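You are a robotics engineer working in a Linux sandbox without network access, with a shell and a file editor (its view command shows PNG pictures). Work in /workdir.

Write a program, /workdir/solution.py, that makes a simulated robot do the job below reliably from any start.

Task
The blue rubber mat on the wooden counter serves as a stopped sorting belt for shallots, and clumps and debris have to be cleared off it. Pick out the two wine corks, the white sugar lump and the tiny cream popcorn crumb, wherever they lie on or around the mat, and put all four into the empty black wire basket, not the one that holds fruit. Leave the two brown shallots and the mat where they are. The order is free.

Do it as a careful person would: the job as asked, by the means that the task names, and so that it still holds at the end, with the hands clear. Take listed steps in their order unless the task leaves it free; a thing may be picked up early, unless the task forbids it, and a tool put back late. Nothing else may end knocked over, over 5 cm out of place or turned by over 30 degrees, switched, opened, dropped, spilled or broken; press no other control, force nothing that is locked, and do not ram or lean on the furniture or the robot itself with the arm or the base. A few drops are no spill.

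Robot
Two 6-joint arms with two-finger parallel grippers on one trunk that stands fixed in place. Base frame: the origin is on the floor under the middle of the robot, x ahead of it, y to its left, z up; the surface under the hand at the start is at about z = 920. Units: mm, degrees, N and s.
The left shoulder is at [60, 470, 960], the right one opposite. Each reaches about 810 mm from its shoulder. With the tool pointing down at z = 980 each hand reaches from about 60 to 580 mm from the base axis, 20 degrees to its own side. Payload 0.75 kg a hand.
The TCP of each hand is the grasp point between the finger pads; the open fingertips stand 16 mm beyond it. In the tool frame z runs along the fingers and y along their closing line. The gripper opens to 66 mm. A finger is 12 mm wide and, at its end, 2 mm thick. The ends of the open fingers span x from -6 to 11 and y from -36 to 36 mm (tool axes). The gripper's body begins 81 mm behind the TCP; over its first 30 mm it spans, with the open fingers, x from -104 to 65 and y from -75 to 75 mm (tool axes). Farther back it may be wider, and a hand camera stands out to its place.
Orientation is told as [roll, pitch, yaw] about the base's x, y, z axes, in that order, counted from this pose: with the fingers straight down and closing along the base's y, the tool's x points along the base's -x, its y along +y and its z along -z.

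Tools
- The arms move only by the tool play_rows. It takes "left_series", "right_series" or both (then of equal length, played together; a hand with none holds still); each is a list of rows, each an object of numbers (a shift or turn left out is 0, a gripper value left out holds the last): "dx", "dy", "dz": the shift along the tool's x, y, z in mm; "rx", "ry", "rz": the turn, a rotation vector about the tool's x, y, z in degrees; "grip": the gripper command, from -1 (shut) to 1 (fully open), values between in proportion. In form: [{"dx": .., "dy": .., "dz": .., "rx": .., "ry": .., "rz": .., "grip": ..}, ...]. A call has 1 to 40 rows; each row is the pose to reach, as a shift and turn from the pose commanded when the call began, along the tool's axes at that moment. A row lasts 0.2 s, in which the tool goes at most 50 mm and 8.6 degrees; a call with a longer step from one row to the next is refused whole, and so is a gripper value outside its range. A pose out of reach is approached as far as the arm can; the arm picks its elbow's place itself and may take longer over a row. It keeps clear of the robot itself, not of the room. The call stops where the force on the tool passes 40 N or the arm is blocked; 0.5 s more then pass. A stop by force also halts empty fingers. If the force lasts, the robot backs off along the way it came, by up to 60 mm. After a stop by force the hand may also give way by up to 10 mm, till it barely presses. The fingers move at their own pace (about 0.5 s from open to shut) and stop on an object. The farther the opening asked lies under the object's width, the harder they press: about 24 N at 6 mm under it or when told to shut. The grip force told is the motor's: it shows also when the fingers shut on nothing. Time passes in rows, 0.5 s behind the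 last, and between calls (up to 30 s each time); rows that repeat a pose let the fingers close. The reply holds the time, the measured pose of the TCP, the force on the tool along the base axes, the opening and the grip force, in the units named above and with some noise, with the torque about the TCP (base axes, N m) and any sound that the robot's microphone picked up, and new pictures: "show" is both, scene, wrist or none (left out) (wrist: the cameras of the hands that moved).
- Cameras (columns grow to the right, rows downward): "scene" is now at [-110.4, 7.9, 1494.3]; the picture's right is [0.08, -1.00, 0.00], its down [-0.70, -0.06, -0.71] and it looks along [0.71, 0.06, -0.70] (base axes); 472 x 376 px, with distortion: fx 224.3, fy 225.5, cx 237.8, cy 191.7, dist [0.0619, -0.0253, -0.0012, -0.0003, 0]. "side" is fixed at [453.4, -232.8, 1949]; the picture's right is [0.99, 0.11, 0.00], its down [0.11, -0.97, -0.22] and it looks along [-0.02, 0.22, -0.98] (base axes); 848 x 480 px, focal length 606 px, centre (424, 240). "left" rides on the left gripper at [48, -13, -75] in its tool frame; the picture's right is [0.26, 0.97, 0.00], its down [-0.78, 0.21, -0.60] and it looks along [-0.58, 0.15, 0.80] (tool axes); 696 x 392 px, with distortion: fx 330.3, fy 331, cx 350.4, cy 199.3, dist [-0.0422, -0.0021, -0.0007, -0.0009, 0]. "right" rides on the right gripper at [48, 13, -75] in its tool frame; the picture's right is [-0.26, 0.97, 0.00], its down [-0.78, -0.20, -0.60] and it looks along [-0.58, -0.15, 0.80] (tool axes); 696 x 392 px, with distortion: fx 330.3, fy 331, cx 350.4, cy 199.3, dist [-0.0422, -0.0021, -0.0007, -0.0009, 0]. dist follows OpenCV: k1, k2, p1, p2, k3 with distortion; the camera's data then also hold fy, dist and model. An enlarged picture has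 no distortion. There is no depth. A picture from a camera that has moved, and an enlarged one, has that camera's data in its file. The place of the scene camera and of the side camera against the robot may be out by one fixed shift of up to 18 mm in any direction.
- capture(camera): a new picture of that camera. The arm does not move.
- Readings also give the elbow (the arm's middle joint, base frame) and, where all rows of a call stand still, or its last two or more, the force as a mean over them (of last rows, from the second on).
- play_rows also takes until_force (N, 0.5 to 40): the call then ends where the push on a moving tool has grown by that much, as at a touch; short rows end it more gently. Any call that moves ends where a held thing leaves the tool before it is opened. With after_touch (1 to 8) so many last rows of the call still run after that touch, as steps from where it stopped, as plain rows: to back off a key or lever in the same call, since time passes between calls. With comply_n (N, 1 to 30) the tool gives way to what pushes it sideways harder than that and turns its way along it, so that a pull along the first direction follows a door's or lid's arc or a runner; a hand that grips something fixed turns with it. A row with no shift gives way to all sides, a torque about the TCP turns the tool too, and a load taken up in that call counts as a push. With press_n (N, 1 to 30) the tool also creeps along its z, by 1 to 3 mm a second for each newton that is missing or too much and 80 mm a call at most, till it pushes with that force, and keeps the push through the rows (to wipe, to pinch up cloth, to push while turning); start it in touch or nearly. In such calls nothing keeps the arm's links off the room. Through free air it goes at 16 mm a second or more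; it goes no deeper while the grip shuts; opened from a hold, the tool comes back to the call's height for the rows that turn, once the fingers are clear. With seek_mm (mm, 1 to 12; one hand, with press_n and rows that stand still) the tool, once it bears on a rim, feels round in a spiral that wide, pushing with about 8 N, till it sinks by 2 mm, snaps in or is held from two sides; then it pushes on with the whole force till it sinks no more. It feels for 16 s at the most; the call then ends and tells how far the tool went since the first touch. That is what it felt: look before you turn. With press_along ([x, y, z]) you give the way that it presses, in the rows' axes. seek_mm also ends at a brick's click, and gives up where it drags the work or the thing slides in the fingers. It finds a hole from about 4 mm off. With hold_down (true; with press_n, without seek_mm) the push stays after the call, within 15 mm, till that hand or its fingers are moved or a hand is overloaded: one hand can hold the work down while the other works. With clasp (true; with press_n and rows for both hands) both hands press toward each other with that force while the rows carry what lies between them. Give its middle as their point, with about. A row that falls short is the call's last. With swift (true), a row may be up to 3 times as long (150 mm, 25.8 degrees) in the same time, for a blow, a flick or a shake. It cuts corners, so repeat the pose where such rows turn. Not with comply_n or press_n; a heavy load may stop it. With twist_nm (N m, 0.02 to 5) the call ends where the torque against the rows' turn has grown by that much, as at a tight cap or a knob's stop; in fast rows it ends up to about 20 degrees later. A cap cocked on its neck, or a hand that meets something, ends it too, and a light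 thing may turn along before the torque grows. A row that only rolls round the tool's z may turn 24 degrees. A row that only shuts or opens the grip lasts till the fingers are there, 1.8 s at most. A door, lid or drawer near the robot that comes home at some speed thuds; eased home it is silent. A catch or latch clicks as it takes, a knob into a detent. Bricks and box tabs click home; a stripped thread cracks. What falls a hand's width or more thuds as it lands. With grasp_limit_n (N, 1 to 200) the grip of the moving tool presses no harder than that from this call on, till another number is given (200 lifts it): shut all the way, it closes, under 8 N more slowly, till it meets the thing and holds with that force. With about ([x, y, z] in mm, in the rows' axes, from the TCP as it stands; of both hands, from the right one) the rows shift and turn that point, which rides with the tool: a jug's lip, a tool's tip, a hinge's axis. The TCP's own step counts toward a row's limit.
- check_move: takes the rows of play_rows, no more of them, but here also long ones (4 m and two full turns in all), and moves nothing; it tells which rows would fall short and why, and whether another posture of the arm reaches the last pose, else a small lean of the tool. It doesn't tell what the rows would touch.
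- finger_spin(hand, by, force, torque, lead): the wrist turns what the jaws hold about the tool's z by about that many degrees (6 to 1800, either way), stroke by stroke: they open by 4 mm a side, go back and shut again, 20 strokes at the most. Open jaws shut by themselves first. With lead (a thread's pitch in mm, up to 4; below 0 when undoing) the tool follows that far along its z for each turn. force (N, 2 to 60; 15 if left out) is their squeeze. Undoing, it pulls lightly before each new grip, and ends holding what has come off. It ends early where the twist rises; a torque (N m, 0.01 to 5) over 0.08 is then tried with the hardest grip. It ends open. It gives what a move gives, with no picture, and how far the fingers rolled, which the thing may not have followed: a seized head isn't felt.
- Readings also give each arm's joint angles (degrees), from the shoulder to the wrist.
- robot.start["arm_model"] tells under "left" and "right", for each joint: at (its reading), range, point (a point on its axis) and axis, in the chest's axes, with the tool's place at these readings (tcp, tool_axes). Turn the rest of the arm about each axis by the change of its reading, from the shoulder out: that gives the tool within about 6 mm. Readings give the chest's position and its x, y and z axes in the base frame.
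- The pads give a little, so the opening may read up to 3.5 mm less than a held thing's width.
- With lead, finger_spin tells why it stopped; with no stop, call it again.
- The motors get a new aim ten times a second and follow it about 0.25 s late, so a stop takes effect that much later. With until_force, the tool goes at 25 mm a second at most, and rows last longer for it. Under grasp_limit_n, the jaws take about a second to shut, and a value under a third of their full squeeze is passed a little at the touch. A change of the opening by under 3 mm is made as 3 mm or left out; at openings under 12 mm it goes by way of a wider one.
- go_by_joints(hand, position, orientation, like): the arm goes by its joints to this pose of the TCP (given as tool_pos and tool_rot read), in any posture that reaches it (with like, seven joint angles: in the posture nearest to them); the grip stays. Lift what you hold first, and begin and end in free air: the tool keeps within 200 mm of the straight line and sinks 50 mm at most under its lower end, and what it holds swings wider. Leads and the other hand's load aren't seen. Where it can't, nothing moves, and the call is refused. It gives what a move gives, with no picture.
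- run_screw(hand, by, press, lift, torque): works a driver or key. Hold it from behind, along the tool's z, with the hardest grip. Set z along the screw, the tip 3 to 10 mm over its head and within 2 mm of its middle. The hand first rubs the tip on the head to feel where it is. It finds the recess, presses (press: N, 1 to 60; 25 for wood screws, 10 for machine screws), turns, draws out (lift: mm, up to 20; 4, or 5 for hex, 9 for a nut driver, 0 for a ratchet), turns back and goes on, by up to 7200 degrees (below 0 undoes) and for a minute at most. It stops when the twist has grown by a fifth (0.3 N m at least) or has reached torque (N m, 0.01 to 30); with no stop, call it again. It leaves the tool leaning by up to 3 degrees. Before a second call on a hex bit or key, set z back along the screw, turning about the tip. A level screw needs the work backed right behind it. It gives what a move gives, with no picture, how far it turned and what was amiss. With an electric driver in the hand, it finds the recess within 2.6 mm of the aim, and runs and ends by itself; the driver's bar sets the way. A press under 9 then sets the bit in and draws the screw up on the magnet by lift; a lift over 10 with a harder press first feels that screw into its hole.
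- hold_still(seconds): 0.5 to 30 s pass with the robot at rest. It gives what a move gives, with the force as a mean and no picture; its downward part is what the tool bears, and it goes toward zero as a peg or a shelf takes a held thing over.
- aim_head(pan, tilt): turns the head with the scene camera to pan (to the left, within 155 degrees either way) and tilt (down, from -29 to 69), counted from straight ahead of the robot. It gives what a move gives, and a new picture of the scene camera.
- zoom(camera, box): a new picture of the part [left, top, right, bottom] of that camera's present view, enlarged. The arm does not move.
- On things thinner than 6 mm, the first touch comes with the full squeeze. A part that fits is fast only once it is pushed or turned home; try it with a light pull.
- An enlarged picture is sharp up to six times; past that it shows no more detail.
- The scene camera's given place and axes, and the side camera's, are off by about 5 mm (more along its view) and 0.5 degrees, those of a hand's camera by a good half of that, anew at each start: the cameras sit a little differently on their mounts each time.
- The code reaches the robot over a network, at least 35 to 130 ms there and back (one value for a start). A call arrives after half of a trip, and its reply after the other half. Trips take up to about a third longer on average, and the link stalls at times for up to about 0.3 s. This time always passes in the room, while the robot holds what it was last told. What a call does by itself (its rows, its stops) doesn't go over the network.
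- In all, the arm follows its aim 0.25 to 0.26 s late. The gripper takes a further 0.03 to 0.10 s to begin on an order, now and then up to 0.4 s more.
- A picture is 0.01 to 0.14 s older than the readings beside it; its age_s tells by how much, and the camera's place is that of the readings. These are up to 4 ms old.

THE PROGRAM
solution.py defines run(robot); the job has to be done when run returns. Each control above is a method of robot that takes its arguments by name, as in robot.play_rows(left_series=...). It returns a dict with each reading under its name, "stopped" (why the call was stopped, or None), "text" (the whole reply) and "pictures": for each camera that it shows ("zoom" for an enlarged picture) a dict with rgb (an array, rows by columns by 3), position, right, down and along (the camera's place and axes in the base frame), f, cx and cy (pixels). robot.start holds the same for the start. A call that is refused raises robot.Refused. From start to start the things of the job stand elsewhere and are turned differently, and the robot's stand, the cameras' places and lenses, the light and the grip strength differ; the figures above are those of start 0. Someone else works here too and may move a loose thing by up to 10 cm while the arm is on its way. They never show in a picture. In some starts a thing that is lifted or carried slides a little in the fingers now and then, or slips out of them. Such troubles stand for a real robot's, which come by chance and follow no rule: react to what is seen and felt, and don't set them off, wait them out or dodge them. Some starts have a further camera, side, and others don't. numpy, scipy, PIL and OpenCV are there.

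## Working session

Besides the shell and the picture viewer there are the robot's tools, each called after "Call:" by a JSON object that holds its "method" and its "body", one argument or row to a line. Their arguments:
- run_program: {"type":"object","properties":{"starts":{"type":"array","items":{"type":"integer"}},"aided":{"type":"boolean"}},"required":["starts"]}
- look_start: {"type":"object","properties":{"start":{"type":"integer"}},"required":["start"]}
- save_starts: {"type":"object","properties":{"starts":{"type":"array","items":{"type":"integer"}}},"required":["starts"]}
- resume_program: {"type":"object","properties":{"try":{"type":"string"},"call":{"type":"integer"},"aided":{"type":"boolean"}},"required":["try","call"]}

Start 0 reads:
time: 0.0
left_tool_pos: [272.8, 225.3, 1213.1]
left_tool_rot: [0.3, 0.4, -0.1]
left_force: [0.0, 0.4, -0.9]
left_torque: [0.04, -0.01, 0.03]
left_gripper_width: 66.0
left_grasp_force: 0.1
left_joint angles: [48.9, 1.8, 0.0, 57.1, 0.2, 121.6, 48.9]
left_elbow: [105.1, 417.9, 1257.9]
right_tool_pos: [300.3, -470.0, 1158.5]
right_tool_rot: [0.1, 0.3, -0.2]
right_force: [-0.6, 0.0, -0.7]
right_torque: [-0.04, -0.05, 0.0]
right_gripper_width: 66.0
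right_grasp_force: 0.0
right_joint angles: [-0.1, -19.3, 0.0, 90.7, 0.1, 108.9, 0.1]
right_elbow: [17.0, -470.0, 1262.8]
chest position: [0.1, 0.0, 960.0]
chest axes: [[1.0, 0.0, 0.0], [0.0, 1.0, 0.0], [0.0, 0.0, 1.0]]
head pan, tilt: [4.6, 44.7]
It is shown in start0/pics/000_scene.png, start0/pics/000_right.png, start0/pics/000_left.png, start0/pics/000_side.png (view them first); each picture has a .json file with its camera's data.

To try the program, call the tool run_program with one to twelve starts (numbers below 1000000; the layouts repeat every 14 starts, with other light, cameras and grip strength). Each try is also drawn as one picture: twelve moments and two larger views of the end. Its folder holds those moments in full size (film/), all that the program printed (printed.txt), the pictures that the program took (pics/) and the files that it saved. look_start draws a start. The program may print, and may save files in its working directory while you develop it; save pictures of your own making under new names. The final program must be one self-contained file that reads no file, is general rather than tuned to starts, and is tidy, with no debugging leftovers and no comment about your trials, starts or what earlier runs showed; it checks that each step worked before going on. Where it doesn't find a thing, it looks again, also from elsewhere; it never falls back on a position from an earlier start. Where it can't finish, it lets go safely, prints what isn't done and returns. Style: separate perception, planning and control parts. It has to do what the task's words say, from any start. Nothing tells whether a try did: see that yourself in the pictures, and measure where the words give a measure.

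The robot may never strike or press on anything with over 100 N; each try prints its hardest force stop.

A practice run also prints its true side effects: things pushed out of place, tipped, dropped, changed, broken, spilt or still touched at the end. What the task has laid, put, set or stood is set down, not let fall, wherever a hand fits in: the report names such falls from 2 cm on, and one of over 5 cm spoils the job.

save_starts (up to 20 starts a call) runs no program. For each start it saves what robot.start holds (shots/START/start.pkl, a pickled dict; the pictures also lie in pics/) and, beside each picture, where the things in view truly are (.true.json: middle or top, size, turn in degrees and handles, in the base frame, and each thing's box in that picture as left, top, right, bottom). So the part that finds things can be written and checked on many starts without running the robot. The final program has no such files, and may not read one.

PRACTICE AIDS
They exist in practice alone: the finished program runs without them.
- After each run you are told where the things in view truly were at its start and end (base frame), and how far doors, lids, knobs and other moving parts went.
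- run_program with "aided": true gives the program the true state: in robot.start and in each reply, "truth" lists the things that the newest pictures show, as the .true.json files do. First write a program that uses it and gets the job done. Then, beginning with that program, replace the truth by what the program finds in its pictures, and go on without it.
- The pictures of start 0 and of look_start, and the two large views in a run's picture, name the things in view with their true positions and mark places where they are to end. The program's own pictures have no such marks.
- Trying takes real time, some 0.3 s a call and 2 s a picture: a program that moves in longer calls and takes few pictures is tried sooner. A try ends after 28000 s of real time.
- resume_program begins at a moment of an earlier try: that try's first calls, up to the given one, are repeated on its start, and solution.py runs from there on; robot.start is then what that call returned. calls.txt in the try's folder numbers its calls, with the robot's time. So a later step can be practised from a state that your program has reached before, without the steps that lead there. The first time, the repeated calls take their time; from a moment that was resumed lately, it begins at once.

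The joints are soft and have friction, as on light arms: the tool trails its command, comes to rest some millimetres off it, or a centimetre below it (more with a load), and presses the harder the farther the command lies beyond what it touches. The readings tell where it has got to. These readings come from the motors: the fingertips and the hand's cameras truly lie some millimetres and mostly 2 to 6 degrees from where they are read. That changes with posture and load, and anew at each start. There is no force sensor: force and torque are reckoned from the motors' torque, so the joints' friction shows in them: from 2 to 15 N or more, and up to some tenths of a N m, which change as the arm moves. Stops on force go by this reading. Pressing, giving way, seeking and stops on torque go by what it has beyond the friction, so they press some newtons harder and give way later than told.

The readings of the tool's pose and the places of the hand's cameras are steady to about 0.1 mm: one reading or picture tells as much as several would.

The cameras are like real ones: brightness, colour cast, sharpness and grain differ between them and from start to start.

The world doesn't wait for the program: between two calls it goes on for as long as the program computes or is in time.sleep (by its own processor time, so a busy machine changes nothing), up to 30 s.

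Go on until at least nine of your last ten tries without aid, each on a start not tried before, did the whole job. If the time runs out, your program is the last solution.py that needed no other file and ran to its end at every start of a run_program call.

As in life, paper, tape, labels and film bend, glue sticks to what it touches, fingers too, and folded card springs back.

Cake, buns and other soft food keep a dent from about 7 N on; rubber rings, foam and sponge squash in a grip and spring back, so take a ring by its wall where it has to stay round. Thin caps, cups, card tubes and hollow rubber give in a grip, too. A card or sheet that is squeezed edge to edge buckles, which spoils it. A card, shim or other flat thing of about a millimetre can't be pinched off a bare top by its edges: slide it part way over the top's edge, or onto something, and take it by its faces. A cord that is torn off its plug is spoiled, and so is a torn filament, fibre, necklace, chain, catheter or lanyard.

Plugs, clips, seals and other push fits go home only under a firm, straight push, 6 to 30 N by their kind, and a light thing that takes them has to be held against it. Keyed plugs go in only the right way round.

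```bash
cd /workdir && ls -laR . | head -60 && cat start0/pics/*.json && nproc && free -g && python3 -V && pip list 2>/dev/null
```

```text
.:
total 16
drwxr-xr-x  4 agent agent 4096 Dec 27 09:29 .
drwxr-xr-x 22 root  root  4096 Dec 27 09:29 ..
drwxr-xr-x  2 agent agent 4096 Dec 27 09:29 pics
drwxr-xr-x  3 agent agent 4096 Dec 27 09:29 start0

./pics:
total 8
drwxr-xr-x 2 agent agent 4096 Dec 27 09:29 .
drwxr-xr-x 4 agent agent 4096 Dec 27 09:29 ..

./start0:
total 12
drwxr-xr-x 3 agent agent 4096 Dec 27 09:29 .
drwxr-xr-x 4 agent agent 4096 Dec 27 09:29 ..
drwxr-xr-x 2 agent agent 4096 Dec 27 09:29 pics

./start0/pics:
total 1668
drwxr-xr-x 2 agent agent   4096 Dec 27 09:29 .
drwxr-xr-x 3 agent agent   4096 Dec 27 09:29 ..
-rw-r--r-- 1 agent agent    275 Jan  1  1970 000_left.json
-rw-r--r-- 1 agent agent 338182 Jan  1  1970 000_left.png
-rw-r--r-- 1 agent agent    279 Jan  1  1970 000_right.json
-rw-r--r-- 1 agent agent 421755 Jan  1  1970 000_right.png
-rw-r--r-- 1 agent agent    273 Jan  1  1970 000_scene.json
-rw-r--r-- 1 agent agent 282868 Jan  1  1970 000_scene.png
-rw-r--r-- 1 agent agent    194 Jan  1  1970 000_side.json
-rw-r--r-- 1 agent agent 633858 Jan  1  1970 000_side.png
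{"position": [225.3, 212.0, 1287.7], "right": [-0.2562, 0.9666, 0.0078], "down": [0.7803, 0.202, 0.592], "along": [0.5706, 0.1577, -0.8059], "f": 330.3, "cx": 350.4, "cy": 199.3, "fy": 331.0, "dist": [-0.0422, -0.0021, -0.0007, -0.0009, 0], "model": "radial", "age_s": 0.015}{"position": [252.8, -456.5, 1234.5], "right": [0.2573, 0.9663, 0.0003], "down": [0.7792, -0.2077, 0.5914], "along": [0.5715, -0.1519, -0.8064], "f": 330.3, "cx": 350.4, "cy": 199.3, "fy": 331.0, "dist": [-0.0422, -0.0021, -0.0007, -0.0009, 0], "model": "radial", "age_s": 0.049}{"position": [-110.4, 7.9, 1494.3], "right": [0.081, -0.9967, 0.0], "down": [-0.7006, -0.057, -0.7113], "along": [0.7089, 0.0576, -0.7029], "f": 224.3, "cx": 237.8, "cy": 191.7, "fy": 225.5, "dist": [0.0619, -0.0253, -0.0012, -0.0003, 0], "model": "radial", "age_s": 0.032}{"position": [453.4, -232.8, 1949.0], "right": [0.9941, 0.1082, 0.0], "down": [0.1055, -0.9695, -0.2213], "along": [-0.0239, 0.22, -0.9752], "f": 605.8, "cx": 424.0, "cy": 240.0, "age_s": 0.049}2
               total        used        free      shared  buff/cache   available
Mem:               3           0           3           0           0           3
Swap:              0           0           0
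Python 3.13.15
```

View /workdir/start0/pics/000_scene.png

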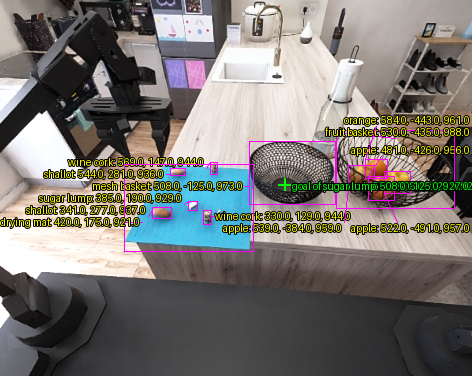

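View /workdir/start0/pics/000_right.png

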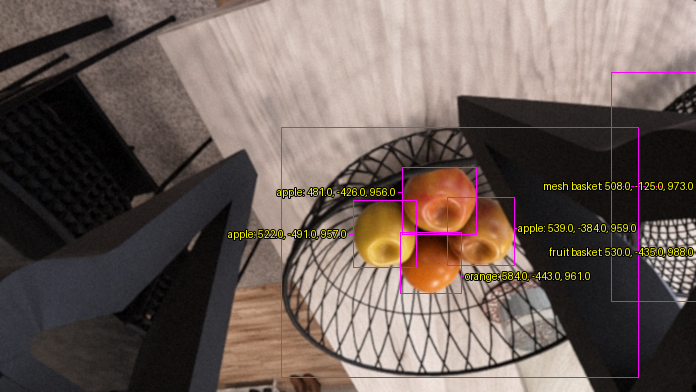

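View /workdir/start0/pics/000_left.png

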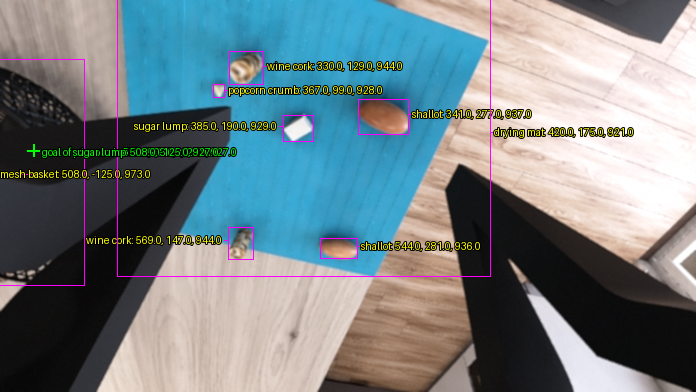

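View /workdir/start0/pics/000_side.png

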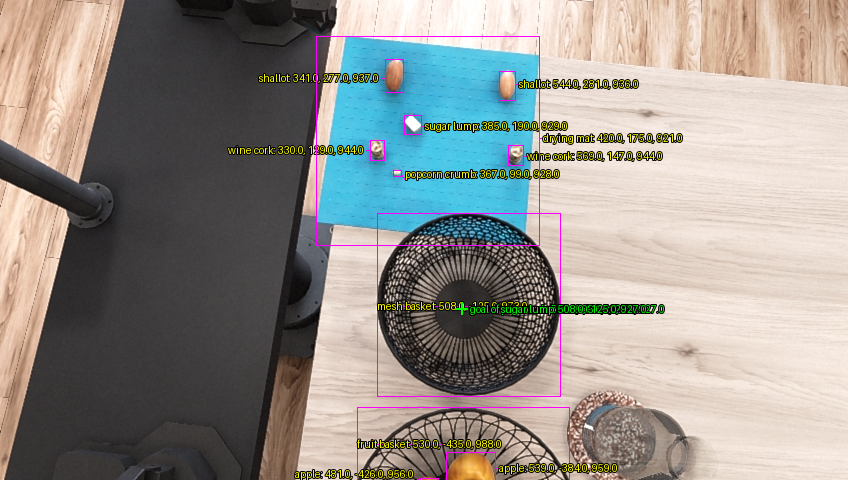

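Call:
{"method": "save_starts", "body": {
  "starts": [0,1,2,3,4,5,6,7,8,9,10,11,12,13,14,15,16,17,18,19]
}}

```text
shots/0: start.pkl, pics/000_scene.true.json, pics/000_right.true.json, pics/000_left.true.json, pics/000_side.true.json
shots/1: start.pkl, pics/000_scene.true.json, pics/000_right.true.json, pics/000_left.true.json, pics/000_side.true.json
shots/2: start.pkl, pics/000_scene.true.json, pics/000_right.true.json, pics/000_left.true.json, pics/000_side.true.json
shots/3: start.pkl, pics/000_scene.true.json, pics/000_right.true.json, pics/000_left.true.json, pics/000_side.true.json
shots/4: start.pkl, pics/000_scene.true.json, pics/000_right.true.json, pics/000_left.true.json, pics/000_side.true.json
shots/5: start.pkl, pics/000_scene.true.json, pics/000_right.true.json, pics/000_left.true.json, pics/000_side.true.json
shots/6: start.pkl, pics/000_scene.true.json, pics/000_right.true.json, pics/000_left.true.json, pics/000_side.true.json
shots/7: start.pkl, pics/000_scene.true.json, pics/000_right.true.json, pics/000_left.true.json, pics/000_side.true.json
shots/8: start.pkl, pics/000_scene.true.json, pics/000_right.true.json, pics/000_left.true.json, pics/000_side.true.json
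shots/9: start.pkl, pics/000_scene.true.json, pics/000_right.true.json, pics/000_left.true.json, pics/000_side.true.json
shots/10: start.pkl, pics/000_scene.true.json, pics/000_right.true.json, pics/000_left.true.json, pics/000_side.true.json
shots/11: start.pkl, pics/000_scene.true.json, pics/000_right.true.json, pics/000_left.true.json, pics/000_side.true.json
shots/12: start.pkl, pics/000_scene.true.json, pics/000_right.true.json, pics/000_left.true.json, pics/000_side.true.json
shots/13: start.pkl, pics/000_scene.true.json, pics/000_right.true.json, pics/000_left.true.json, pics/000_side.true.json
shots/14: start.pkl, pics/000_scene.true.json, pics/000_right.true.json, pics/000_left.true.json, pics/000_side.true.json
shots/15: start.pkl, pics/000_scene.true.json, pics/000_right.true.json, pics/000_left.true.json, pics/000_side.true.json
shots/16: start.pkl, pics/000_scene.true.json, pics/000_right.true.json, pics/000_left.true.json, pics/000_side.true.json
shots/17: start.pkl, pics/000_scene.true.json, pics/000_right.true.json, pics/000_left.true.json, pics/000_side.true.json
shots/18: start.pkl, pics/000_scene.true.json, pics/000_right.true.json, pics/000_left.true.json, pics/000_side.true.json
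shots/19: start.pkl, pics/000_scene.true.json, pics/000_right.true.json, pics/000_left.true.json, pics/000_side.true.json
```

```bash
cd /workdir && ls -R shots/0 && cat shots/0/pics/000_side.true.json; echo; cat shots/0/pics/000_scene.true.json; python3 -c "
import pickle,numpy as np
s=pickle.load(open('shots/0/start.pkl','rb'))
for k,v in s.items():
    if k=='pictures':
        for c,p in v.items(): print(c,{a:(b.shape if hasattr(b,'shape') and b.ndim>1 else b) for a,b in p.items()})
    else: print(k,':',v)
"; python3 -c "
import numpy, scipy, cv2, PIL; print(numpy.__version__, scipy.__version__, cv2.__version__, PIL.__version__)"; python3 -c "import matplotlib"; python3 -c "import sklearn"; python3 -c "import torch"
```

```text
shots/0:
pics
start.pkl

shots/0/pics:
000_left.json
000_left.png
000_left.true.json
000_right.json
000_right.png
000_right.true.json
000_scene.json
000_scene.png
000_scene.true.json
000_side.json
000_side.png
000_side.true.json
{"time_s": 0.0, "things": [{"name": "wine cork", "centre": [330.0, 129.0, 944.0], "size": [22.0, 22.0, 42.0], "yaw": -112.0, "tilt": 0, "foot_top_z": [923.0, 965.0], "box": [370, 140, 384, 160]}, {"name": "mesh basket", "centre": [508.0, -125.0, 973.0], "size": [270.0, 263.0, 106.0], "yaw": 87.0, "tilt": 0, "foot_top_z": [920.0, 1026.0], "box": [377, 213, 560, 396]}, {"name": "wine cork", "centre": [569.0, 147.0, 944.0], "size": [22.0, 22.0, 42.0], "yaw": -166.0, "tilt": 0, "foot_top_z": [923.0, 965.0], "box": [508, 145, 523, 165]}, {"name": "popcorn crumb", "centre": [367.0, 99.0, 928.0], "size": [12.0, 10.0, 11.0], "yaw": 31.0, "tilt": 0, "foot_top_z": [923.0, 934.0], "box": [393, 170, 401, 176]}, {"name": "sugar lump", "centre": [385.0, 190.0, 929.0], "size": [18.0, 27.0, 12.0], "yaw": 48.0, "tilt": 0, "foot_top_z":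 [923.0, 935.0], "box": [404, 115, 421, 134]}, {"name": "apple", "centre": [481.0, -426.0, 956.0], "size": [76.0, 76.0, 69.0], "yaw": -95.0, "tilt": 7, "foot_top_z": [917.0, 996.0], "box": [420, 478, 438, 480]}, {"name": "shallot", "centre": [341.0, 277.0, 937.0], "size": [59.0, 31.0, 29.0], "yaw": -90.0, "tilt": 12, "foot_top_z": [915.0, 958.0], "box": [385, 59, 403, 92]}, {"name": "fruit basket", "centre": [530.0, -435.0, 988.0], "size": [310.0, 302.0, 136.0], "yaw": -90.0, "tilt": 0, "foot_top_z": [920.0, 1056.0], "box": [357, 407, 569, 480]}, {"name": "apple", "centre": [522.0, -491.0, 957.0], "size": [73.0, 73.0, 67.0], "yaw": -87.0, "tilt": 4, "foot_top_z": [921.0, 994.0]}, {"name": "apple", "centre": [539.0, -384.0, 959.0], "size": [75.0, 75.0, 69.0], "yaw": -72.0, "tilt": 20, "foot_top_z": [910.0, 1007.0], "box": [446, 452, 495, 480]}, {"name": "drying mat", "centre": [420.0, 175.0, 921.0], "size": [360.0, 360.0, 3.0], "yaw": -90.0, "tilt": 0, "foot_top_z": [920.0, 923.0], "box": [316, 36, 539, 245]}, {"name": "orange", "centre": [584.0, -443.0, 961.0], "size": [77.0, 77.0, 73.0], "yaw": -91.0, "tilt": 27, "foot_top_z": [904.0, 1018.0]}, {"name": "shallot", "centre": [544.0, 281.0, 936.0], "size": [57.0, 30.0, 28.0], "yaw": -90.0, "tilt": 19, "foot_top_z": [915.0, 957.0], "box": [499, 71, 515, 100]}]}
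{"time_s": 0.0, "things": [{"name": "wine cork", "centre": [330.0, 129.0, 944.0], "size": [22.0, 22.0, 42.0], "yaw": -112.0, "tilt": 0, "foot_top_z": [923.0, 965.0], "box": [203, 210, 211, 224]}, {"name": "mesh basket", "centre": [508.0, -125.0, 973.0], "size": [270.0, 263.0, 106.0], "yaw": 87.0, "tilt": 0, "foot_top_z": [920.0, 1026.0], "box": [249, 141, 335, 204]}, {"name": "wine cork", "centre": [569.0, 147.0, 944.0], "size": [22.0, 22.0, 42.0], "yaw": -166.0, "tilt": 0, "foot_top_z": [923.0, 965.0], "box": [210, 162, 217, 174]}, {"name": "popcorn crumb", "centre": [367.0, 99.0, 928.0], "size": [12.0, 10.0, 11.0], "yaw": 31.0, "tilt": 0, "foot_top_z": [923.0, 934.0]}, {"name": "sugar lump", "centre": [385.0, 190.0, 929.0], "size": [18.0, 27.0, 12.0], "yaw": 48.0, "tilt": 0, "foot_top_z": [923.0, 935.0], "box": [188, 201, 197, 210]}, {"name": "apple", "centre": [481.0, -426.0, 956.0], "size": [76.0, 76.0, 69.0], "yaw": -95.0, "tilt": 7, "foot_top_z": [917.0, 996.0], "box": [368, 176, 394, 200]}, {"name": "shallot", "centre": [341.0, 277.0, 937.0], "size": [59.0, 31.0, 29.0], "yaw": -90.0, "tilt": 12, "foot_top_z": [915.0, 958.0], "box": [152, 207, 171, 218]}, {"name": "fruit basket", "centre": [530.0, -435.0, 988.0], "size": [310.0, 302.0, 136.0], "yaw": -90.0, "tilt": 0, "foot_top_z": [920.0, 1056.0], "box": [336, 130, 454, 208]}, {"name": "apple", "centre": [522.0, -491.0, 957.0], "size": [73.0, 73.0, 67.0], "yaw": -87.0, "tilt": 4, "foot_top_z": [921.0, 994.0], "box": [384, 171, 410, 193]}, {"name": "apple", "centre": [539.0, -384.0, 959.0], "size": [75.0, 75.0, 69.0], "yaw": -72.0, "tilt": 20, "foot_top_z": [910.0, 1007.0], "box": [348, 165, 374, 188]}, {"name": "drying mat", "centre": [420.0, 175.0, 921.0], "size": [360.0, 360.0, 3.0], "yaw": -90.0, "tilt": 0, "foot_top_z":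 [920.0, 923.0], "box": [124, 164, 253, 251]}, {"name": "orange", "centre": [584.0, -443.0, 961.0], "size": [77.0, 77.0, 73.0], "yaw": -91.0, "tilt": 27, "foot_top_z": [904.0, 1018.0], "box": [365, 159, 387, 178]}, {"name": "shallot", "centre": [544.0, 281.0, 936.0], "size": [57.0, 30.0, 28.0], "yaw": -90.0, "tilt": 19, "foot_top_z": [915.0, 957.0], "box": [170, 168, 185, 175]}]}stopped : None
text : time: 0.0
left_tool_pos: [272.8, 225.3, 1213.1]
left_tool_rot: [0.3, 0.4, -0.1]
left_force: [0.0, 0.4, -0.9]
left_torque: [0.04, -0.01, 0.03]
left_gripper_width: 66.0
left_grasp_force: 0.1
left_joint angles: [48.9, 1.8, 0.0, 57.1, 0.2, 121.6, 48.9]
left_elbow: [105.1, 417.9, 1257.9]
right_tool_pos: [300.3, -470.0, 1158.5]
right_tool_rot: [0.1, 0.3, -0.2]
right_force: [-0.6, 0.0, -0.7]
right_torque: [-0.04, -0.05, 0.0]
right_gripper_width: 66.0
right_grasp_force: 0.0
right_joint angles: [-0.1, -19.3, 0.0, 90.7, 0.1, 108.9, 0.1]
right_elbow: [17.0, -470.0, 1262.8]
chest position: [0.1, 0.0, 960.0]
chest axes: [[1.0, 0.0, 0.0], [0.0, 1.0, 0.0], [0.0, 0.0, 1.0]]
head pan, tilt: [4.6, 44.7]
time : 0.0
left_tool_pos : [272.8, 225.3, 1213.1]
left_tool_rot : [0.3, 0.4, -0.1]
left_force : [0.0, 0.4, -0.9]
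left_torque : [0.04, -0.01, 0.03]
left_gripper_width : 66.0
left_grasp_force : 0.1
left_joint angles : [48.9, 1.8, 0.0, 57.1, 0.2, 121.6, 48.9]
left_elbow : [105.1, 417.9, 1257.9]
right_tool_pos : [300.3, -470.0, 1158.5]
right_tool_rot : [0.1, 0.3, -0.2]
right_force : [-0.6, 0.0, -0.7]
right_torque : [-0.04, -0.05, 0.0]
right_gripper_width : 66.0
right_grasp_force : 0.0
right_joint angles : [-0.1, -19.3, 0.0, 90.7, 0.1, 108.9, 0.1]
right_elbow : [17.0, -470.0, 1262.8]
chest position : [0.1, 0.0, 960.0]
chest axes : [[1.0, 0.0, 0.0], [0.0, 1.0, 0.0], [0.0, 0.0, 1.0]]
head pan, tilt : [4.6, 44.7]
scene {'position': array([-110.4,    7.9, 1494.3]), 'right': array([ 0.081 , -0.9967,  0.    ]), 'down': array([-0.7006, -0.057 , -0.7113]), 'along': array([ 0.7089,  0.0576, -0.7029]), 'f': 224.3, 'cx': 237.8, 'cy': 191.7, 'fy': 225.5, 'dist': array([ 0.0619, -0.0253, -0.0012, -0.0003,  0.    ]), 'model': 'radial', 'age_s': 0.032, 'rgb': (376, 472, 3)}
right {'position': array([ 252.8, -456.5, 1234.5]), 'right': array([2.573e-01, 9.663e-01, 3.000e-04]), 'down': array([ 0.7792, -0.2077,  0.5914]), 'along': array([ 0.5715, -0.1519, -0.8064]), 'f': 330.3, 'cx': 350.4, 'cy': 199.3, 'fy': 331.0, 'dist': array([-0.0422, -0.0021, -0.0007, -0.0009,  0.    ]), 'model': 'radial', 'age_s': 0.049, 'rgb': (392, 696, 3)}
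left {'position': array([ 225.3,  212. , 1287.7]), 'right': array([-0.2562,  0.9666,  0.0078]), 'down': array([0.7803, 0.202 , 0.592 ]), 'along': array([ 0.5706,  0.1577, -0.8059]), 'f': 330.3, 'cx': 350.4, 'cy': 199.3, 'fy': 331.0, 'dist': array([-0.0422, -0.0021, -0.0007, -0.0009,  0.    ]), 'model': 'radial', 'age_s': 0.015, 'rgb': (392, 696, 3)}
side {'position': array([ 453.4, -232.8, 1949. ]), 'right': array([0.9941, 0.1082, 0.    ]), 'down': array([ 0.1055, -0.9695, -0.2213]), 'along': array([-0.0239,  0.22  , -0.9752]), 'f': 605.8, 'cx': 424.0, 'cy': 240.0, 'age_s': 0.049, 'rgb': (480, 848, 3)}
arm_model : {'left': {'at': [48.91, 1.83, 0.0, 57.09, 0.17, 121.6, 48.87], 'range': [[-175.0, 175.0], [-104.0, 70.0], [0.0, 0.0], [2.0, 178.0], [-175.0, 175.0], [-105.0, 126.0], [-175.0, 175.0]], 'point': [[60.0, 470.0, -48.0], [60.0, 470.0, 0.0], [60.0, 470.0, 0.0], [105.4, 417.9, 297.9], [218.0, 288.8, 401.2], [274.3, 224.3, 452.8], [273.5, 224.8, 348.1]], 'axis': [[0.0, 0.0, -1.0], [0.7536, 0.6573, 0.0], [0.0, 0.0, 0.0], [0.7536, 0.6573, 0.0], [-0.5629, 0.6454, -0.5163], [0.7546, 0.6561, -0.0025], [0.0078, -0.0052, 1.0]], 'slides': [False, False, False, False, False, False, False], 'tcp': [272.8, 225.3, 253.1], 'tool_axes': [[-1.0, 0.0013, 0.007], [0.0014, 1.0, 0.0051], [-0.007, 0.0052, -1.0]]}, 'right': {'at': [-0.06, -19.3, 0.0, 90.74, 0.07, 108.94, 0.09], 'range': [[-175.0, 175.0], [-104.0, 70.0], [0.0, 0.0], [2.0, 178.0], [-175.0, 175.0], [-105.0, 126.0], [-175.0, 175.0]], 'point': [[60.0, -470.0, -48.1], [60.0, -470.0, 0.0], [60.0, -470.0, 0.0], [17.1, -470.0, 302.8], [206.7, -470.2, 366.5], [301.5, -470.3, 398.3], [300.8, -470.1, 293.5]], 'axis': [[0.0, 0.0, 1.0], [0.001, 1.0, 0.0], [0.0, 0.0, 0.0], [0.001, 1.0, 0.0], [0.948, -0.001, 0.3182], [0.0007, 1.0, 0.0012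], [-0.0067, 0.0012, -1.0]], 'slides': [False, False, False, False, False, False, False], 'tcp': [300.2, -470.0, 198.5], 'tool_axes': [[-1.0, 0.003, 0.0059], [0.003, 1.0, 0.0012], [-0.0059, 0.0012, -1.0]]}}
2.3.5 1.16.1 4.12.0 12.3.0Traceback (most recent call last):
  File "<string>", line 1, in <module>
    import matplotlib
ModuleNotFoundError: No module named 'matplotlib'
Traceback (most recent call last):
  File "<string>", line 1, in <module>
    import sklearn
ModuleNotFoundError: No module named 'sklearn'
Traceback (most recent call last):
  File "<string>", line 1, in <module>
    import torch
ModuleNotFoundError: No module named 'torch'
```

```bash
cd /workdir && python3 -c "
import pickle,numpy as np,json,glob
for i in range(20):
    s=pickle.load(open(f'shots/{i}/start.pkl','rb'))
    print('---',i,s['left_tool_pos'],s['left_tool_rot'],s['right_tool_pos'],s['right_tool_rot'],s['head pan, tilt'],s['chest position'],list(s['pictures']), s['pictures']['scene']['position'],s['pictures']['scene']['rgb'].shape,s['pictures']['scene']['f'],s['pictures']['left']['f'], s['pictures'].get('side',{}).get('position'))
"
```

```text
--- 0 [272.8, 225.3, 1213.1] [0.3, 0.4, -0.1] [300.3, -470.0, 1158.5] [0.1, 0.3, -0.2] [4.6, 44.7] [0.1, 0.0, 960.0] ['scene', 'right', 'left', 'side'] [-110.4    7.9 1494.3] (376, 472, 3) 224.3 330.3 [ 453.4 -232.8 1949. ]
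--- 1 [279.8, 218.5, 1212.9] [0.5, 0.4, 0.0] [301.0, -470.0, 1158.3] [0.0, 0.3, 0.1] [-3.1, 33.8] [-0.1, 0.0, 960.0] ['scene', 'right', 'left', 'side'] [-100.5   -5.8 1513.7] (376, 472, 3) 219.2 330.3 [ 748.6 -177.5 1957.1]
--- 2 [300.5, 469.8, 1157.7] [0.1, 0.5, 0.1] [300.8, -470.1, 1158.1] [0.0, 0.4, 0.0] [8.3, 26.9] [0.0, 0.0, 960.0] ['scene', 'right', 'left', 'side'] [ -97.4   15.9 1526.7] (376, 472, 3) 191.6 330.3 [ 734.7  148.6 2055.9]
--- 3 [300.7, 469.8, 1158.4] [0.0, 0.3, 0.1] [300.8, -470.7, 1158.2] [-0.1, 0.4, -0.3] [2.0, 26.9] [0.1, 0.0, 959.9] ['scene', 'right', 'left', 'side'] [ -96.2    3.9 1526.8] (376, 472, 3) 186.8 330.3 [ 419.5 -252.3 2040.4]
--- 4 [268.4, 232.0, 1213.0] [0.4, 0.4, 0.0] [300.6, -469.9, 1158.8] [-0.1, 0.3, -0.2] [5.3, 46.8] [-0.1, -0.0, 959.9] ['scene', 'right', 'left', 'side'] [-112.8    8.7 1490.7] (376, 472, 3) 214.1 330.3 [ 171.8  -59.8 1959.9]
--- 5 [286.7, 209.0, 1212.7] [0.5, 0.4, 0.0] [300.7, -469.8, 1158.0] [0.0, 0.5, 0.0] [-7.0, 36.5] [-0.0, 0.0, 960.2] ['scene', 'right', 'left', 'side'] [-103.2  -12.8 1508.7] (376, 472, 3) 210.3 330.3 [ 691.3  -90.  1973.4]
--- 6 [300.1, 470.5, 1158.4] [0.0, 0.3, 0.0] [300.4, -470.3, 1158.4] [-0.2, 0.3, 0.2] [-2.6, 40.9] [-0.1, 0.1, 960.1] ['scene', 'right', 'left', 'side'] [-106.4   -4.6 1501. ] (376, 472, 3) 231.7 330.3 [ 571.4  -79.1 2038.2]
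--- 7 [307.2, 285.0, 1213.6] [0.3, 0.3, 0.0] [300.7, -470.2, 1157.8] [0.1, 0.4, -0.3] [-6.3, 34.8] [0.2, 0.1, 959.8] ['scene', 'right', 'left', 'side'] [-101.8  -11.6 1511.8] (376, 472, 3) 209.7 330.3 [ 628.   -51.4 1929.4]
--- 8 [300.2, 469.9, 1158.0] [0.1, 0.4, 0.0] [300.5, -470.0, 1158.7] [0.1, 0.2, 0.1] [7.7, 40.2] [0.1, -0.0, 959.9] ['scene', 'right', 'left', 'side'] [-106.5   13.5 1502.1] (376, 472, 3) 188.5 330.3 [ 471.5  -95.7 2072.4]
--- 9 [300.5, 470.2, 1157.6] [-0.1, 0.5, -0.1] [300.7, -469.7, 1158.3] [0.1, 0.3, 0.0] [-17.0, 38.6] [0.2, -0.0, 960.0] ['scene', 'right', 'left', 'side'] [-108.8  -30.1 1505. ] (376, 472, 3) 214.7 330.3 [ 688.  -232.  2000.6]
--- 10 [300.5, 469.7, 1157.9] [0.1, 0.4, 0.1] [300.4, -469.8, 1158.1] [-0.1, 0.4, 0.2] [-10.5, 36.5] [-0.0, -0.1, 960.0] ['scene', 'right', 'left', 'side'] [-104.3  -19.1 1508.7] (376, 472, 3) 221.4 330.3 [ 697.3 -329.6 2317.1]
--- 11 [290.0, 204.4, 1213.0] [0.5, 0.4, 0.0] [300.0, -469.9, 1158.2] [0.0, 0.4, -0.2] [5.0, 47.3] [-0.1, -0.1, 959.9] ['scene', 'right', 'left', 'side'] [-113.3    8.2 1489.9] (376, 472, 3) 215.1 330.3 [ 594.7 -319.9 1916.9]
--- 12 [247.3, 152.1, 1211.7] [0.4, 0.2, 0.0] [300.7, -470.5, 1158.8] [-0.1, 0.2, 0.0] [1.7, 49.2] [-0.0, 0.0, 960.0] ['scene', 'right', 'left', 'side'] [-115.3    2.7 1486.9] (376, 472, 3) 217.6 330.3 [ 555.2 -443.9 1952.3]
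--- 13 [293.6, 298.8, 1213.6] [0.3, 0.4, 0.0] [300.9, -469.8, 1158.1] [0.1, 0.3, -0.1] [-0.9, 46.3] [-0.2, 0.1, 960.2] ['scene', 'right', 'left', 'side'] [-111.8   -1.5 1491.6] (376, 472, 3) 206.4 330.3 [ 347.2  -38.5 2024.3]
--- 14 [274.0, 224.4, 1213.1] [0.4, 0.5, -0.1] [300.2, -470.1, 1158.7] [0.1, 0.3, -0.2] [-3.5, 52.1] [0.0, -0.0, 960.0] ['scene', 'right', 'left', 'side'] [-118.8   -5.4 1482.4] (376, 472, 3) 187.3 330.3 [ 458.6  -42.9 1952. ]
--- 15 [247.5, 152.6, 1211.7] [0.5, 0.2, 0.0] [300.8, -470.0, 1158.4] [0.0, 0.3, 0.1] [11.4, 50.1] [0.1, 0.0, 960.0] ['scene', 'right', 'left', 'side'] [-118.1   17.9 1485.4] (376, 472, 3) 187.4 330.3 [ 440.7 -193.8 2021.3]
--- 16 [300.3, 469.7, 1157.7] [0.1, 0.5, 0.1] [300.6, -470.0, 1158.0] [0.0, 0.4, 0.0] [-2.7, 37.9] [0.1, -0.1, 960.1] ['scene', 'right', 'left', 'side'] [-103.7   -4.9 1506.2] (376, 472, 3) 214.2 330.3 [ 652.1   93.2 2078.2]
--- 17 [291.4, 201.9, 1213.3] [0.4, 0.4, 0.0] [300.9, -470.8, 1158.0] [-0.1, 0.4, -0.3] [-8.0, 32.3] [-0.2, -0.1, 959.9] ['scene', 'right', 'left', 'side'] [-100.4  -15.  1516.5] (376, 472, 3) 190.3 330.3 [ 630.  -161.9 1957.7]
--- 18 [300.5, 189.0, 1211.3] [0.4, 0.3, 0.0] [300.5, -470.1, 1158.8] [-0.1, 0.3, -0.2] [1.6, 55.0] [-0.0, -0.2, 960.0] ['scene', 'right', 'left', 'side'] [-122.5    2.3 1478. ] (376, 472, 3) 194.3 330.3 [ 579.1 -210.  1941.2]
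--- 19 [264.0, 236.7, 1213.1] [0.5, 0.3, 0.0] [300.5, -470.1, 1157.7] [0.0, 0.5, 0.0] [2.2, 45.9] [-0.0, 0.0, 960.2] ['scene', 'right', 'left', 'side'] [-111.5    3.7 1492.3] (376, 472, 3) 229.9 330.3 [ 632.4   16.1 1979.1]
```

```bash
cd /workdir && mkdir -p dev view && cat > dev/common.py <<'E'
import pickle, json, glob, numpy as np, cv2
def load(i):
    return pickle.load(open(f'/workdir/shots/{i}/start.pkl','rb'))
def truth(i):
    T=[]
    for f in sorted(glob.glob(f'/workdir/shots/{i}/pics/*.true.json')):
        for t in json.load(open(f))['things']:
            if not any(u['name']==t['name'] and u['centre']==t['centre'] for u in T): T.append(t)
    return T
def montage(ims,cols,path,labels=None):
    h=max(i.shape[0] for i in ims); w=max(i.shape[1] for i in ims)
    rows=(len(ims)+cols-1)//cols
    M=np.zeros((rows*h,cols*w,3),np.uint8)
    for k,im in enumerate(ims):
        r,c=divmod(k,cols); M[r*h:r*h+im.shape[0],c*w:c*w+im.shape[1]]=im
        if labels is not None: cv2.putText(M,str(labels[k]),(c*w+5,r*h+20),0,0.7,(255,255,0),2)
    cv2.imwrite(path,M[...,::-1])
E
cd dev && python3 -c "
from common import *
for i in range(20):
    print('---',i)
    for t in sorted(truth(i),key=lambda t:t['name']):
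        if t['name'] in('apple','orange'): continue
        print('  ',t['name'],[int(v) for v in t['centre']],[int(v) for v in t['size']],int(t['yaw']),t['tilt'],[int(v) for v in t['foot_top_z']])
    if i==14: break
montage([load(i)['pictures']['scene']['rgb'] for i in range(12)],4,'../view/scenes.png',range(12))
montage([cv2.resize(load(i)['pictures']['side']['rgb'],None,fx=.75,fy=.75) for i in range(12)],3,'../view/sides.png',range(12))
"
```

```text
--- 0
   drying mat [420, 175, 921] [360, 360, 3] -90 0 [920, 923]
   fruit basket [530, -435, 988] [310, 302, 136] -90 0 [920, 1056]
   mesh basket [508, -125, 973] [270, 263, 106] 87 0 [920, 1026]
   popcorn crumb [367, 99, 928] [12, 10, 11] 31 0 [923, 934]
   shallot [341, 277, 937] [59, 31, 29] -90 12 [915, 958]
   shallot [544, 281, 936] [57, 30, 28] -90 19 [915, 957]
   sugar lump [385, 190, 929] [18, 27, 12] 48 0 [923, 935]
   wine cork [330, 129, 944] [22, 22, 42] -112 0 [923, 965]
   wine cork [569, 147, 944] [22, 22, 42] -166 0 [923, 965]
--- 1
   drying mat [500, 203, 921] [360, 360, 3] -90 0 [920, 923]
   fruit basket [610, -407, 988] [310, 302, 136] -90 0 [920, 1056]
   mesh basket [560, -102, 973] [270, 263, 106] -90 0 [920, 1026]
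   popcorn crumb [379, 145, 928] [12, 10, 11] -158 0 [923, 934]
   shallot [421, 305, 937] [59, 31, 29] -90 12 [915, 958]
   shallot [624, 309, 936] [57, 30, 28] -90 19 [915, 957]
   sugar lump [535, 141, 929] [18, 27, 12] -24 0 [923, 935]
   wine cork [392, 209, 944] [22, 22, 42] 3 0 [923, 965]
   wine cork [635, 243, 944] [22, 22, 42] -170 0 [923, 965]
--- 2
   mesh basket [695, -166, 973] [270, 263, 106] -93 0 [920, 1026]
   popcorn crumb [463, 173, 928] [12, 10, 11] 152 0 [923, 934]
   shallot [546, 227, 937] [59, 31, 29] -90 12 [915, 958]
   sugar lump [666, 183, 929] [18, 27, 12] 115 0 [923, 935]
   wine cork [462, 19, 944] [22, 22, 42] -151 0 [923, 965]
   wine cork [568, 128, 944] [22, 22, 42] 25 0 [923, 965]
--- 3
   fruit basket [689, -435, 988] [310, 302, 136] -90 0 [920, 1056]
   mesh basket [600, -108, 973] [270, 263, 106] -178 0 [920, 1026]
   popcorn crumb [487, 204, 928] [12, 10, 11] 158 0 [923, 934]
   shallot [500, 277, 937] [59, 31, 29] -90 12 [915, 958]
   sugar lump [534, 80, 929] [18, 27, 12] -13 0 [923, 935]
   wine cork [592, 56, 944] [22, 22, 42] -19 0 [923, 965]
   wine cork [541, 195, 944] [22, 22, 42] -65 0 [923, 965]
--- 4
   drying mat [431, 175, 921] [360, 360, 3] -90 0 [920, 923]
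   fruit basket [541, -435, 988] [310, 302, 136] -90 0 [920, 1056]
   mesh basket [403, -115, 973] [270, 263, 106] 173 0 [920, 1026]
   popcorn crumb [382, 150, 928] [12, 10, 11] 87 0 [923, 934]
   shallot [352, 277, 937] [59, 31, 29] -90 12 [915, 958]
   shallot [555, 281, 936] [57, 30, 28] -90 19 [915, 957]
   sugar lump [381, 218, 929] [18, 27, 12] -152 0 [923, 935]
   wine cork [422, 86, 944] [22, 22, 42] -72 0 [923, 965]
   wine cork [464, 128, 944] [22, 22, 42] 57 0 [923, 965]
--- 5
   drying mat [542, 275, 921] [360, 360, 3] -90 0 [920, 923]
   fruit basket [652, -335, 988] [310, 302, 136] -90 0 [920, 1056]
   mesh basket [602, -30, 973] [270, 263, 106] -90 0 [920, 1026]
   popcorn crumb [573, 224, 928] [12, 10, 11] -141 0 [923, 934]
   shallot [463, 377, 937] [59, 31, 29] -90 12 [915, 958]
   sugar lump [574, 134, 929] [18, 27, 12] -104 0 [923, 935]
   wine cork [485, 278, 944] [22, 22, 42] -133 0 [923, 965]
   wine cork [618, 129, 944] [22, 22, 42] -7 0 [923, 965]
--- 6
   fruit basket [642, -535, 988] [310, 302, 136] -90 0 [920, 1056]
   mesh basket [559, -213, 973] [270, 263, 106] 93 0 [920, 1026]
   shallot [453, 177, 937] [59, 31, 29] -90 12 [915, 958]
   sugar lump [434, -12, 929] [18, 27, 12] -143 0 [923, 935]
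   wine cork [390, -14, 944] [22, 22, 42] 160 0 [923, 965]
   wine cork [630, 74, 944] [22, 22, 42] -38 0 [923, 965]
--- 7
   drying mat [462, 175, 921] [360, 360, 3] -90 0 [920, 923]
   fruit basket [572, -435, 988] [310, 302, 136] -90 0 [920, 1056]
   mesh basket [509, -112, 973] [270, 263, 106] 173 0 [920, 1026]
   popcorn crumb [360, 220, 928] [12, 10, 11] -164 0 [923, 934]
   shallot [383, 277, 937] [59, 31, 29] -90 12 [915, 958]
   shallot [586, 281, 936] [57, 30, 28] -90 19 [915, 957]
   sugar lump [433, 208, 929] [18, 27, 12] 87 0 [923, 935]
   wine cork [489, 131, 944] [22, 22, 42] 27 0 [923, 965]
   wine cork [542, 151, 944] [22, 22, 42] -77 0 [923, 965]
--- 8
   fruit basket [705, -385, 988] [310, 302, 136] -90 0 [920, 1056]
   mesh basket [655, -80, 973] [270, 263, 106] -90 0 [920, 1026]
   popcorn crumb [496, 248, 928] [12, 10, 11] -78 0 [923, 934]
   shallot [516, 327, 937] [59, 31, 29] -90 12 [915, 958]
   sugar lump [678, 117, 929] [18, 27, 12] 11 0 [923, 935]
   wine cork [428, 76, 944] [22, 22, 42] -148 0 [923, 965]
   wine cork [600, 210, 944] [22, 22, 42] 41 0 [923, 965]
--- 9
   fruit basket [660, -518, 988] [310, 302, 136] -90 0 [920, 1056]
   mesh basket [610, -213, 973] [270, 263, 106] -90 0 [920, 1026]
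   shallot [471, 194, 937] [59, 31, 29] -90 12 [915, 958]
   sugar lump [514, 107, 929] [18, 27, 12] -16 0 [923, 935]
   wine cork [400, 52, 944] [22, 22, 42] -90 0 [923, 965]
   wine cork [496, 55, 944] [22, 22, 42] -94 0 [923, 965]
--- 10
   drying mat [456, 125, 921] [360, 360, 3] -90 0 [920, 923]
   fruit basket [566, -485, 988] [310, 302, 136] -90 0 [920, 1056]
   mesh basket [516, -180, 973] [270, 263, 106] -90 0 [920, 1026]
   shallot [377, 227, 937] [59, 31, 29] -90 12 [915, 958]
   shallot [580, 231, 936] [57, 30, 28] -90 19 [915, 957]
   sugar lump [491, 171, 929] [18, 27, 12] 170 0 [923, 935]
   wine cork [437, 69, 944] [22, 22, 42] 123 0 [923, 965]
   wine cork [575, 10, 944] [22, 22, 42] 83 0 [923, 965]
--- 11
   drying mat [460, 175, 921] [360, 360, 3] -90 0 [920, 923]
   fruit basket [570, -435, 988] [310, 302, 136] -90 0 [920, 1056]
   mesh basket [520, -130, 973] [270, 263, 106] -90 0 [920, 1026]
   popcorn crumb [503, 172, 928] [12, 10, 11] -117 0 [923, 934]
   shallot [381, 277, 937] [59, 31, 29] -90 12 [915, 958]
   shallot [584, 281, 936] [57, 30, 28] -90 19 [915, 957]
   sugar lump [359, 136, 929] [18, 27, 12] 100 0 [923, 935]
   wine cork [298, 46, 944] [22, 22, 42] -126 0 [923, 965]
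   wine cork [413, 137, 944] [22, 22, 42] -174 0 [923, 965]
--- 12
   drying mat [500, 194, 921] [360, 360, 3] -90 0 [920, 923]
   fruit basket [610, -416, 988] [310, 302, 136] -90 0 [920, 1056]
   mesh basket [560, -111, 973] [270, 263, 106] -90 0 [920, 1026]
   popcorn crumb [389, 171, 928] [12, 10, 11] 92 0 [923, 934]
   shallot [421, 296, 937] [59, 31, 29] -90 12 [915, 958]
   sugar lump [514, 97, 929] [18, 27, 12] -42 0 [923, 935]
   wine cork [364, 114, 944] [22, 22, 42] -58 0 [923, 965]
   wine cork [667, 181, 944] [22, 22, 42] 138 0 [923, 965]
--- 13
   drying mat [550, 229, 921] [360, 360, 3] -90 0 [920, 923]
   fruit basket [660, -381, 988] [310, 302, 136] -90 0 [920, 1056]
   mesh basket [534, -59, 973] [270, 263, 106] -179 0 [920, 1026]
   popcorn crumb [512, 299, 928] [12, 10, 11] 108 0 [923, 934]
   shallot [471, 331, 937] [59, 31, 29] -90 12 [915, 958]
   sugar lump [551, 132, 929] [18, 27, 12] -115 0 [923, 935]
   wine cork [406, 230, 944] [22, 22, 42] 94 0 [923, 965]
   wine cork [562, 316, 944] [22, 22, 42] 111 0 [923, 965]
--- 14
   drying mat [420, 175, 921] [360, 360, 3] -90 0 [920, 923]
   fruit basket [530, -435, 988] [310, 302, 136] -90 0 [920, 1056]
   mesh basket [508, -125, 973] [270, 263, 106] 87 0 [920, 1026]
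   popcorn crumb [367, 99, 928] [12, 10, 11] 31 0 [923, 934]
   shallot [341, 277, 937] [59, 31, 29] -90 12 [915, 958]
   shallot [544, 281, 936] [57, 30, 28] -90 19 [915, 957]
   sugar lump [385, 190, 929] [18, 27, 12] 48 0 [923, 935]
   wine cork [330, 129, 944] [22, 22, 42] -112 0 [923, 965]
   wine cork [569, 147, 944] [22, 22, 42] -166 0 [923, 965]
```

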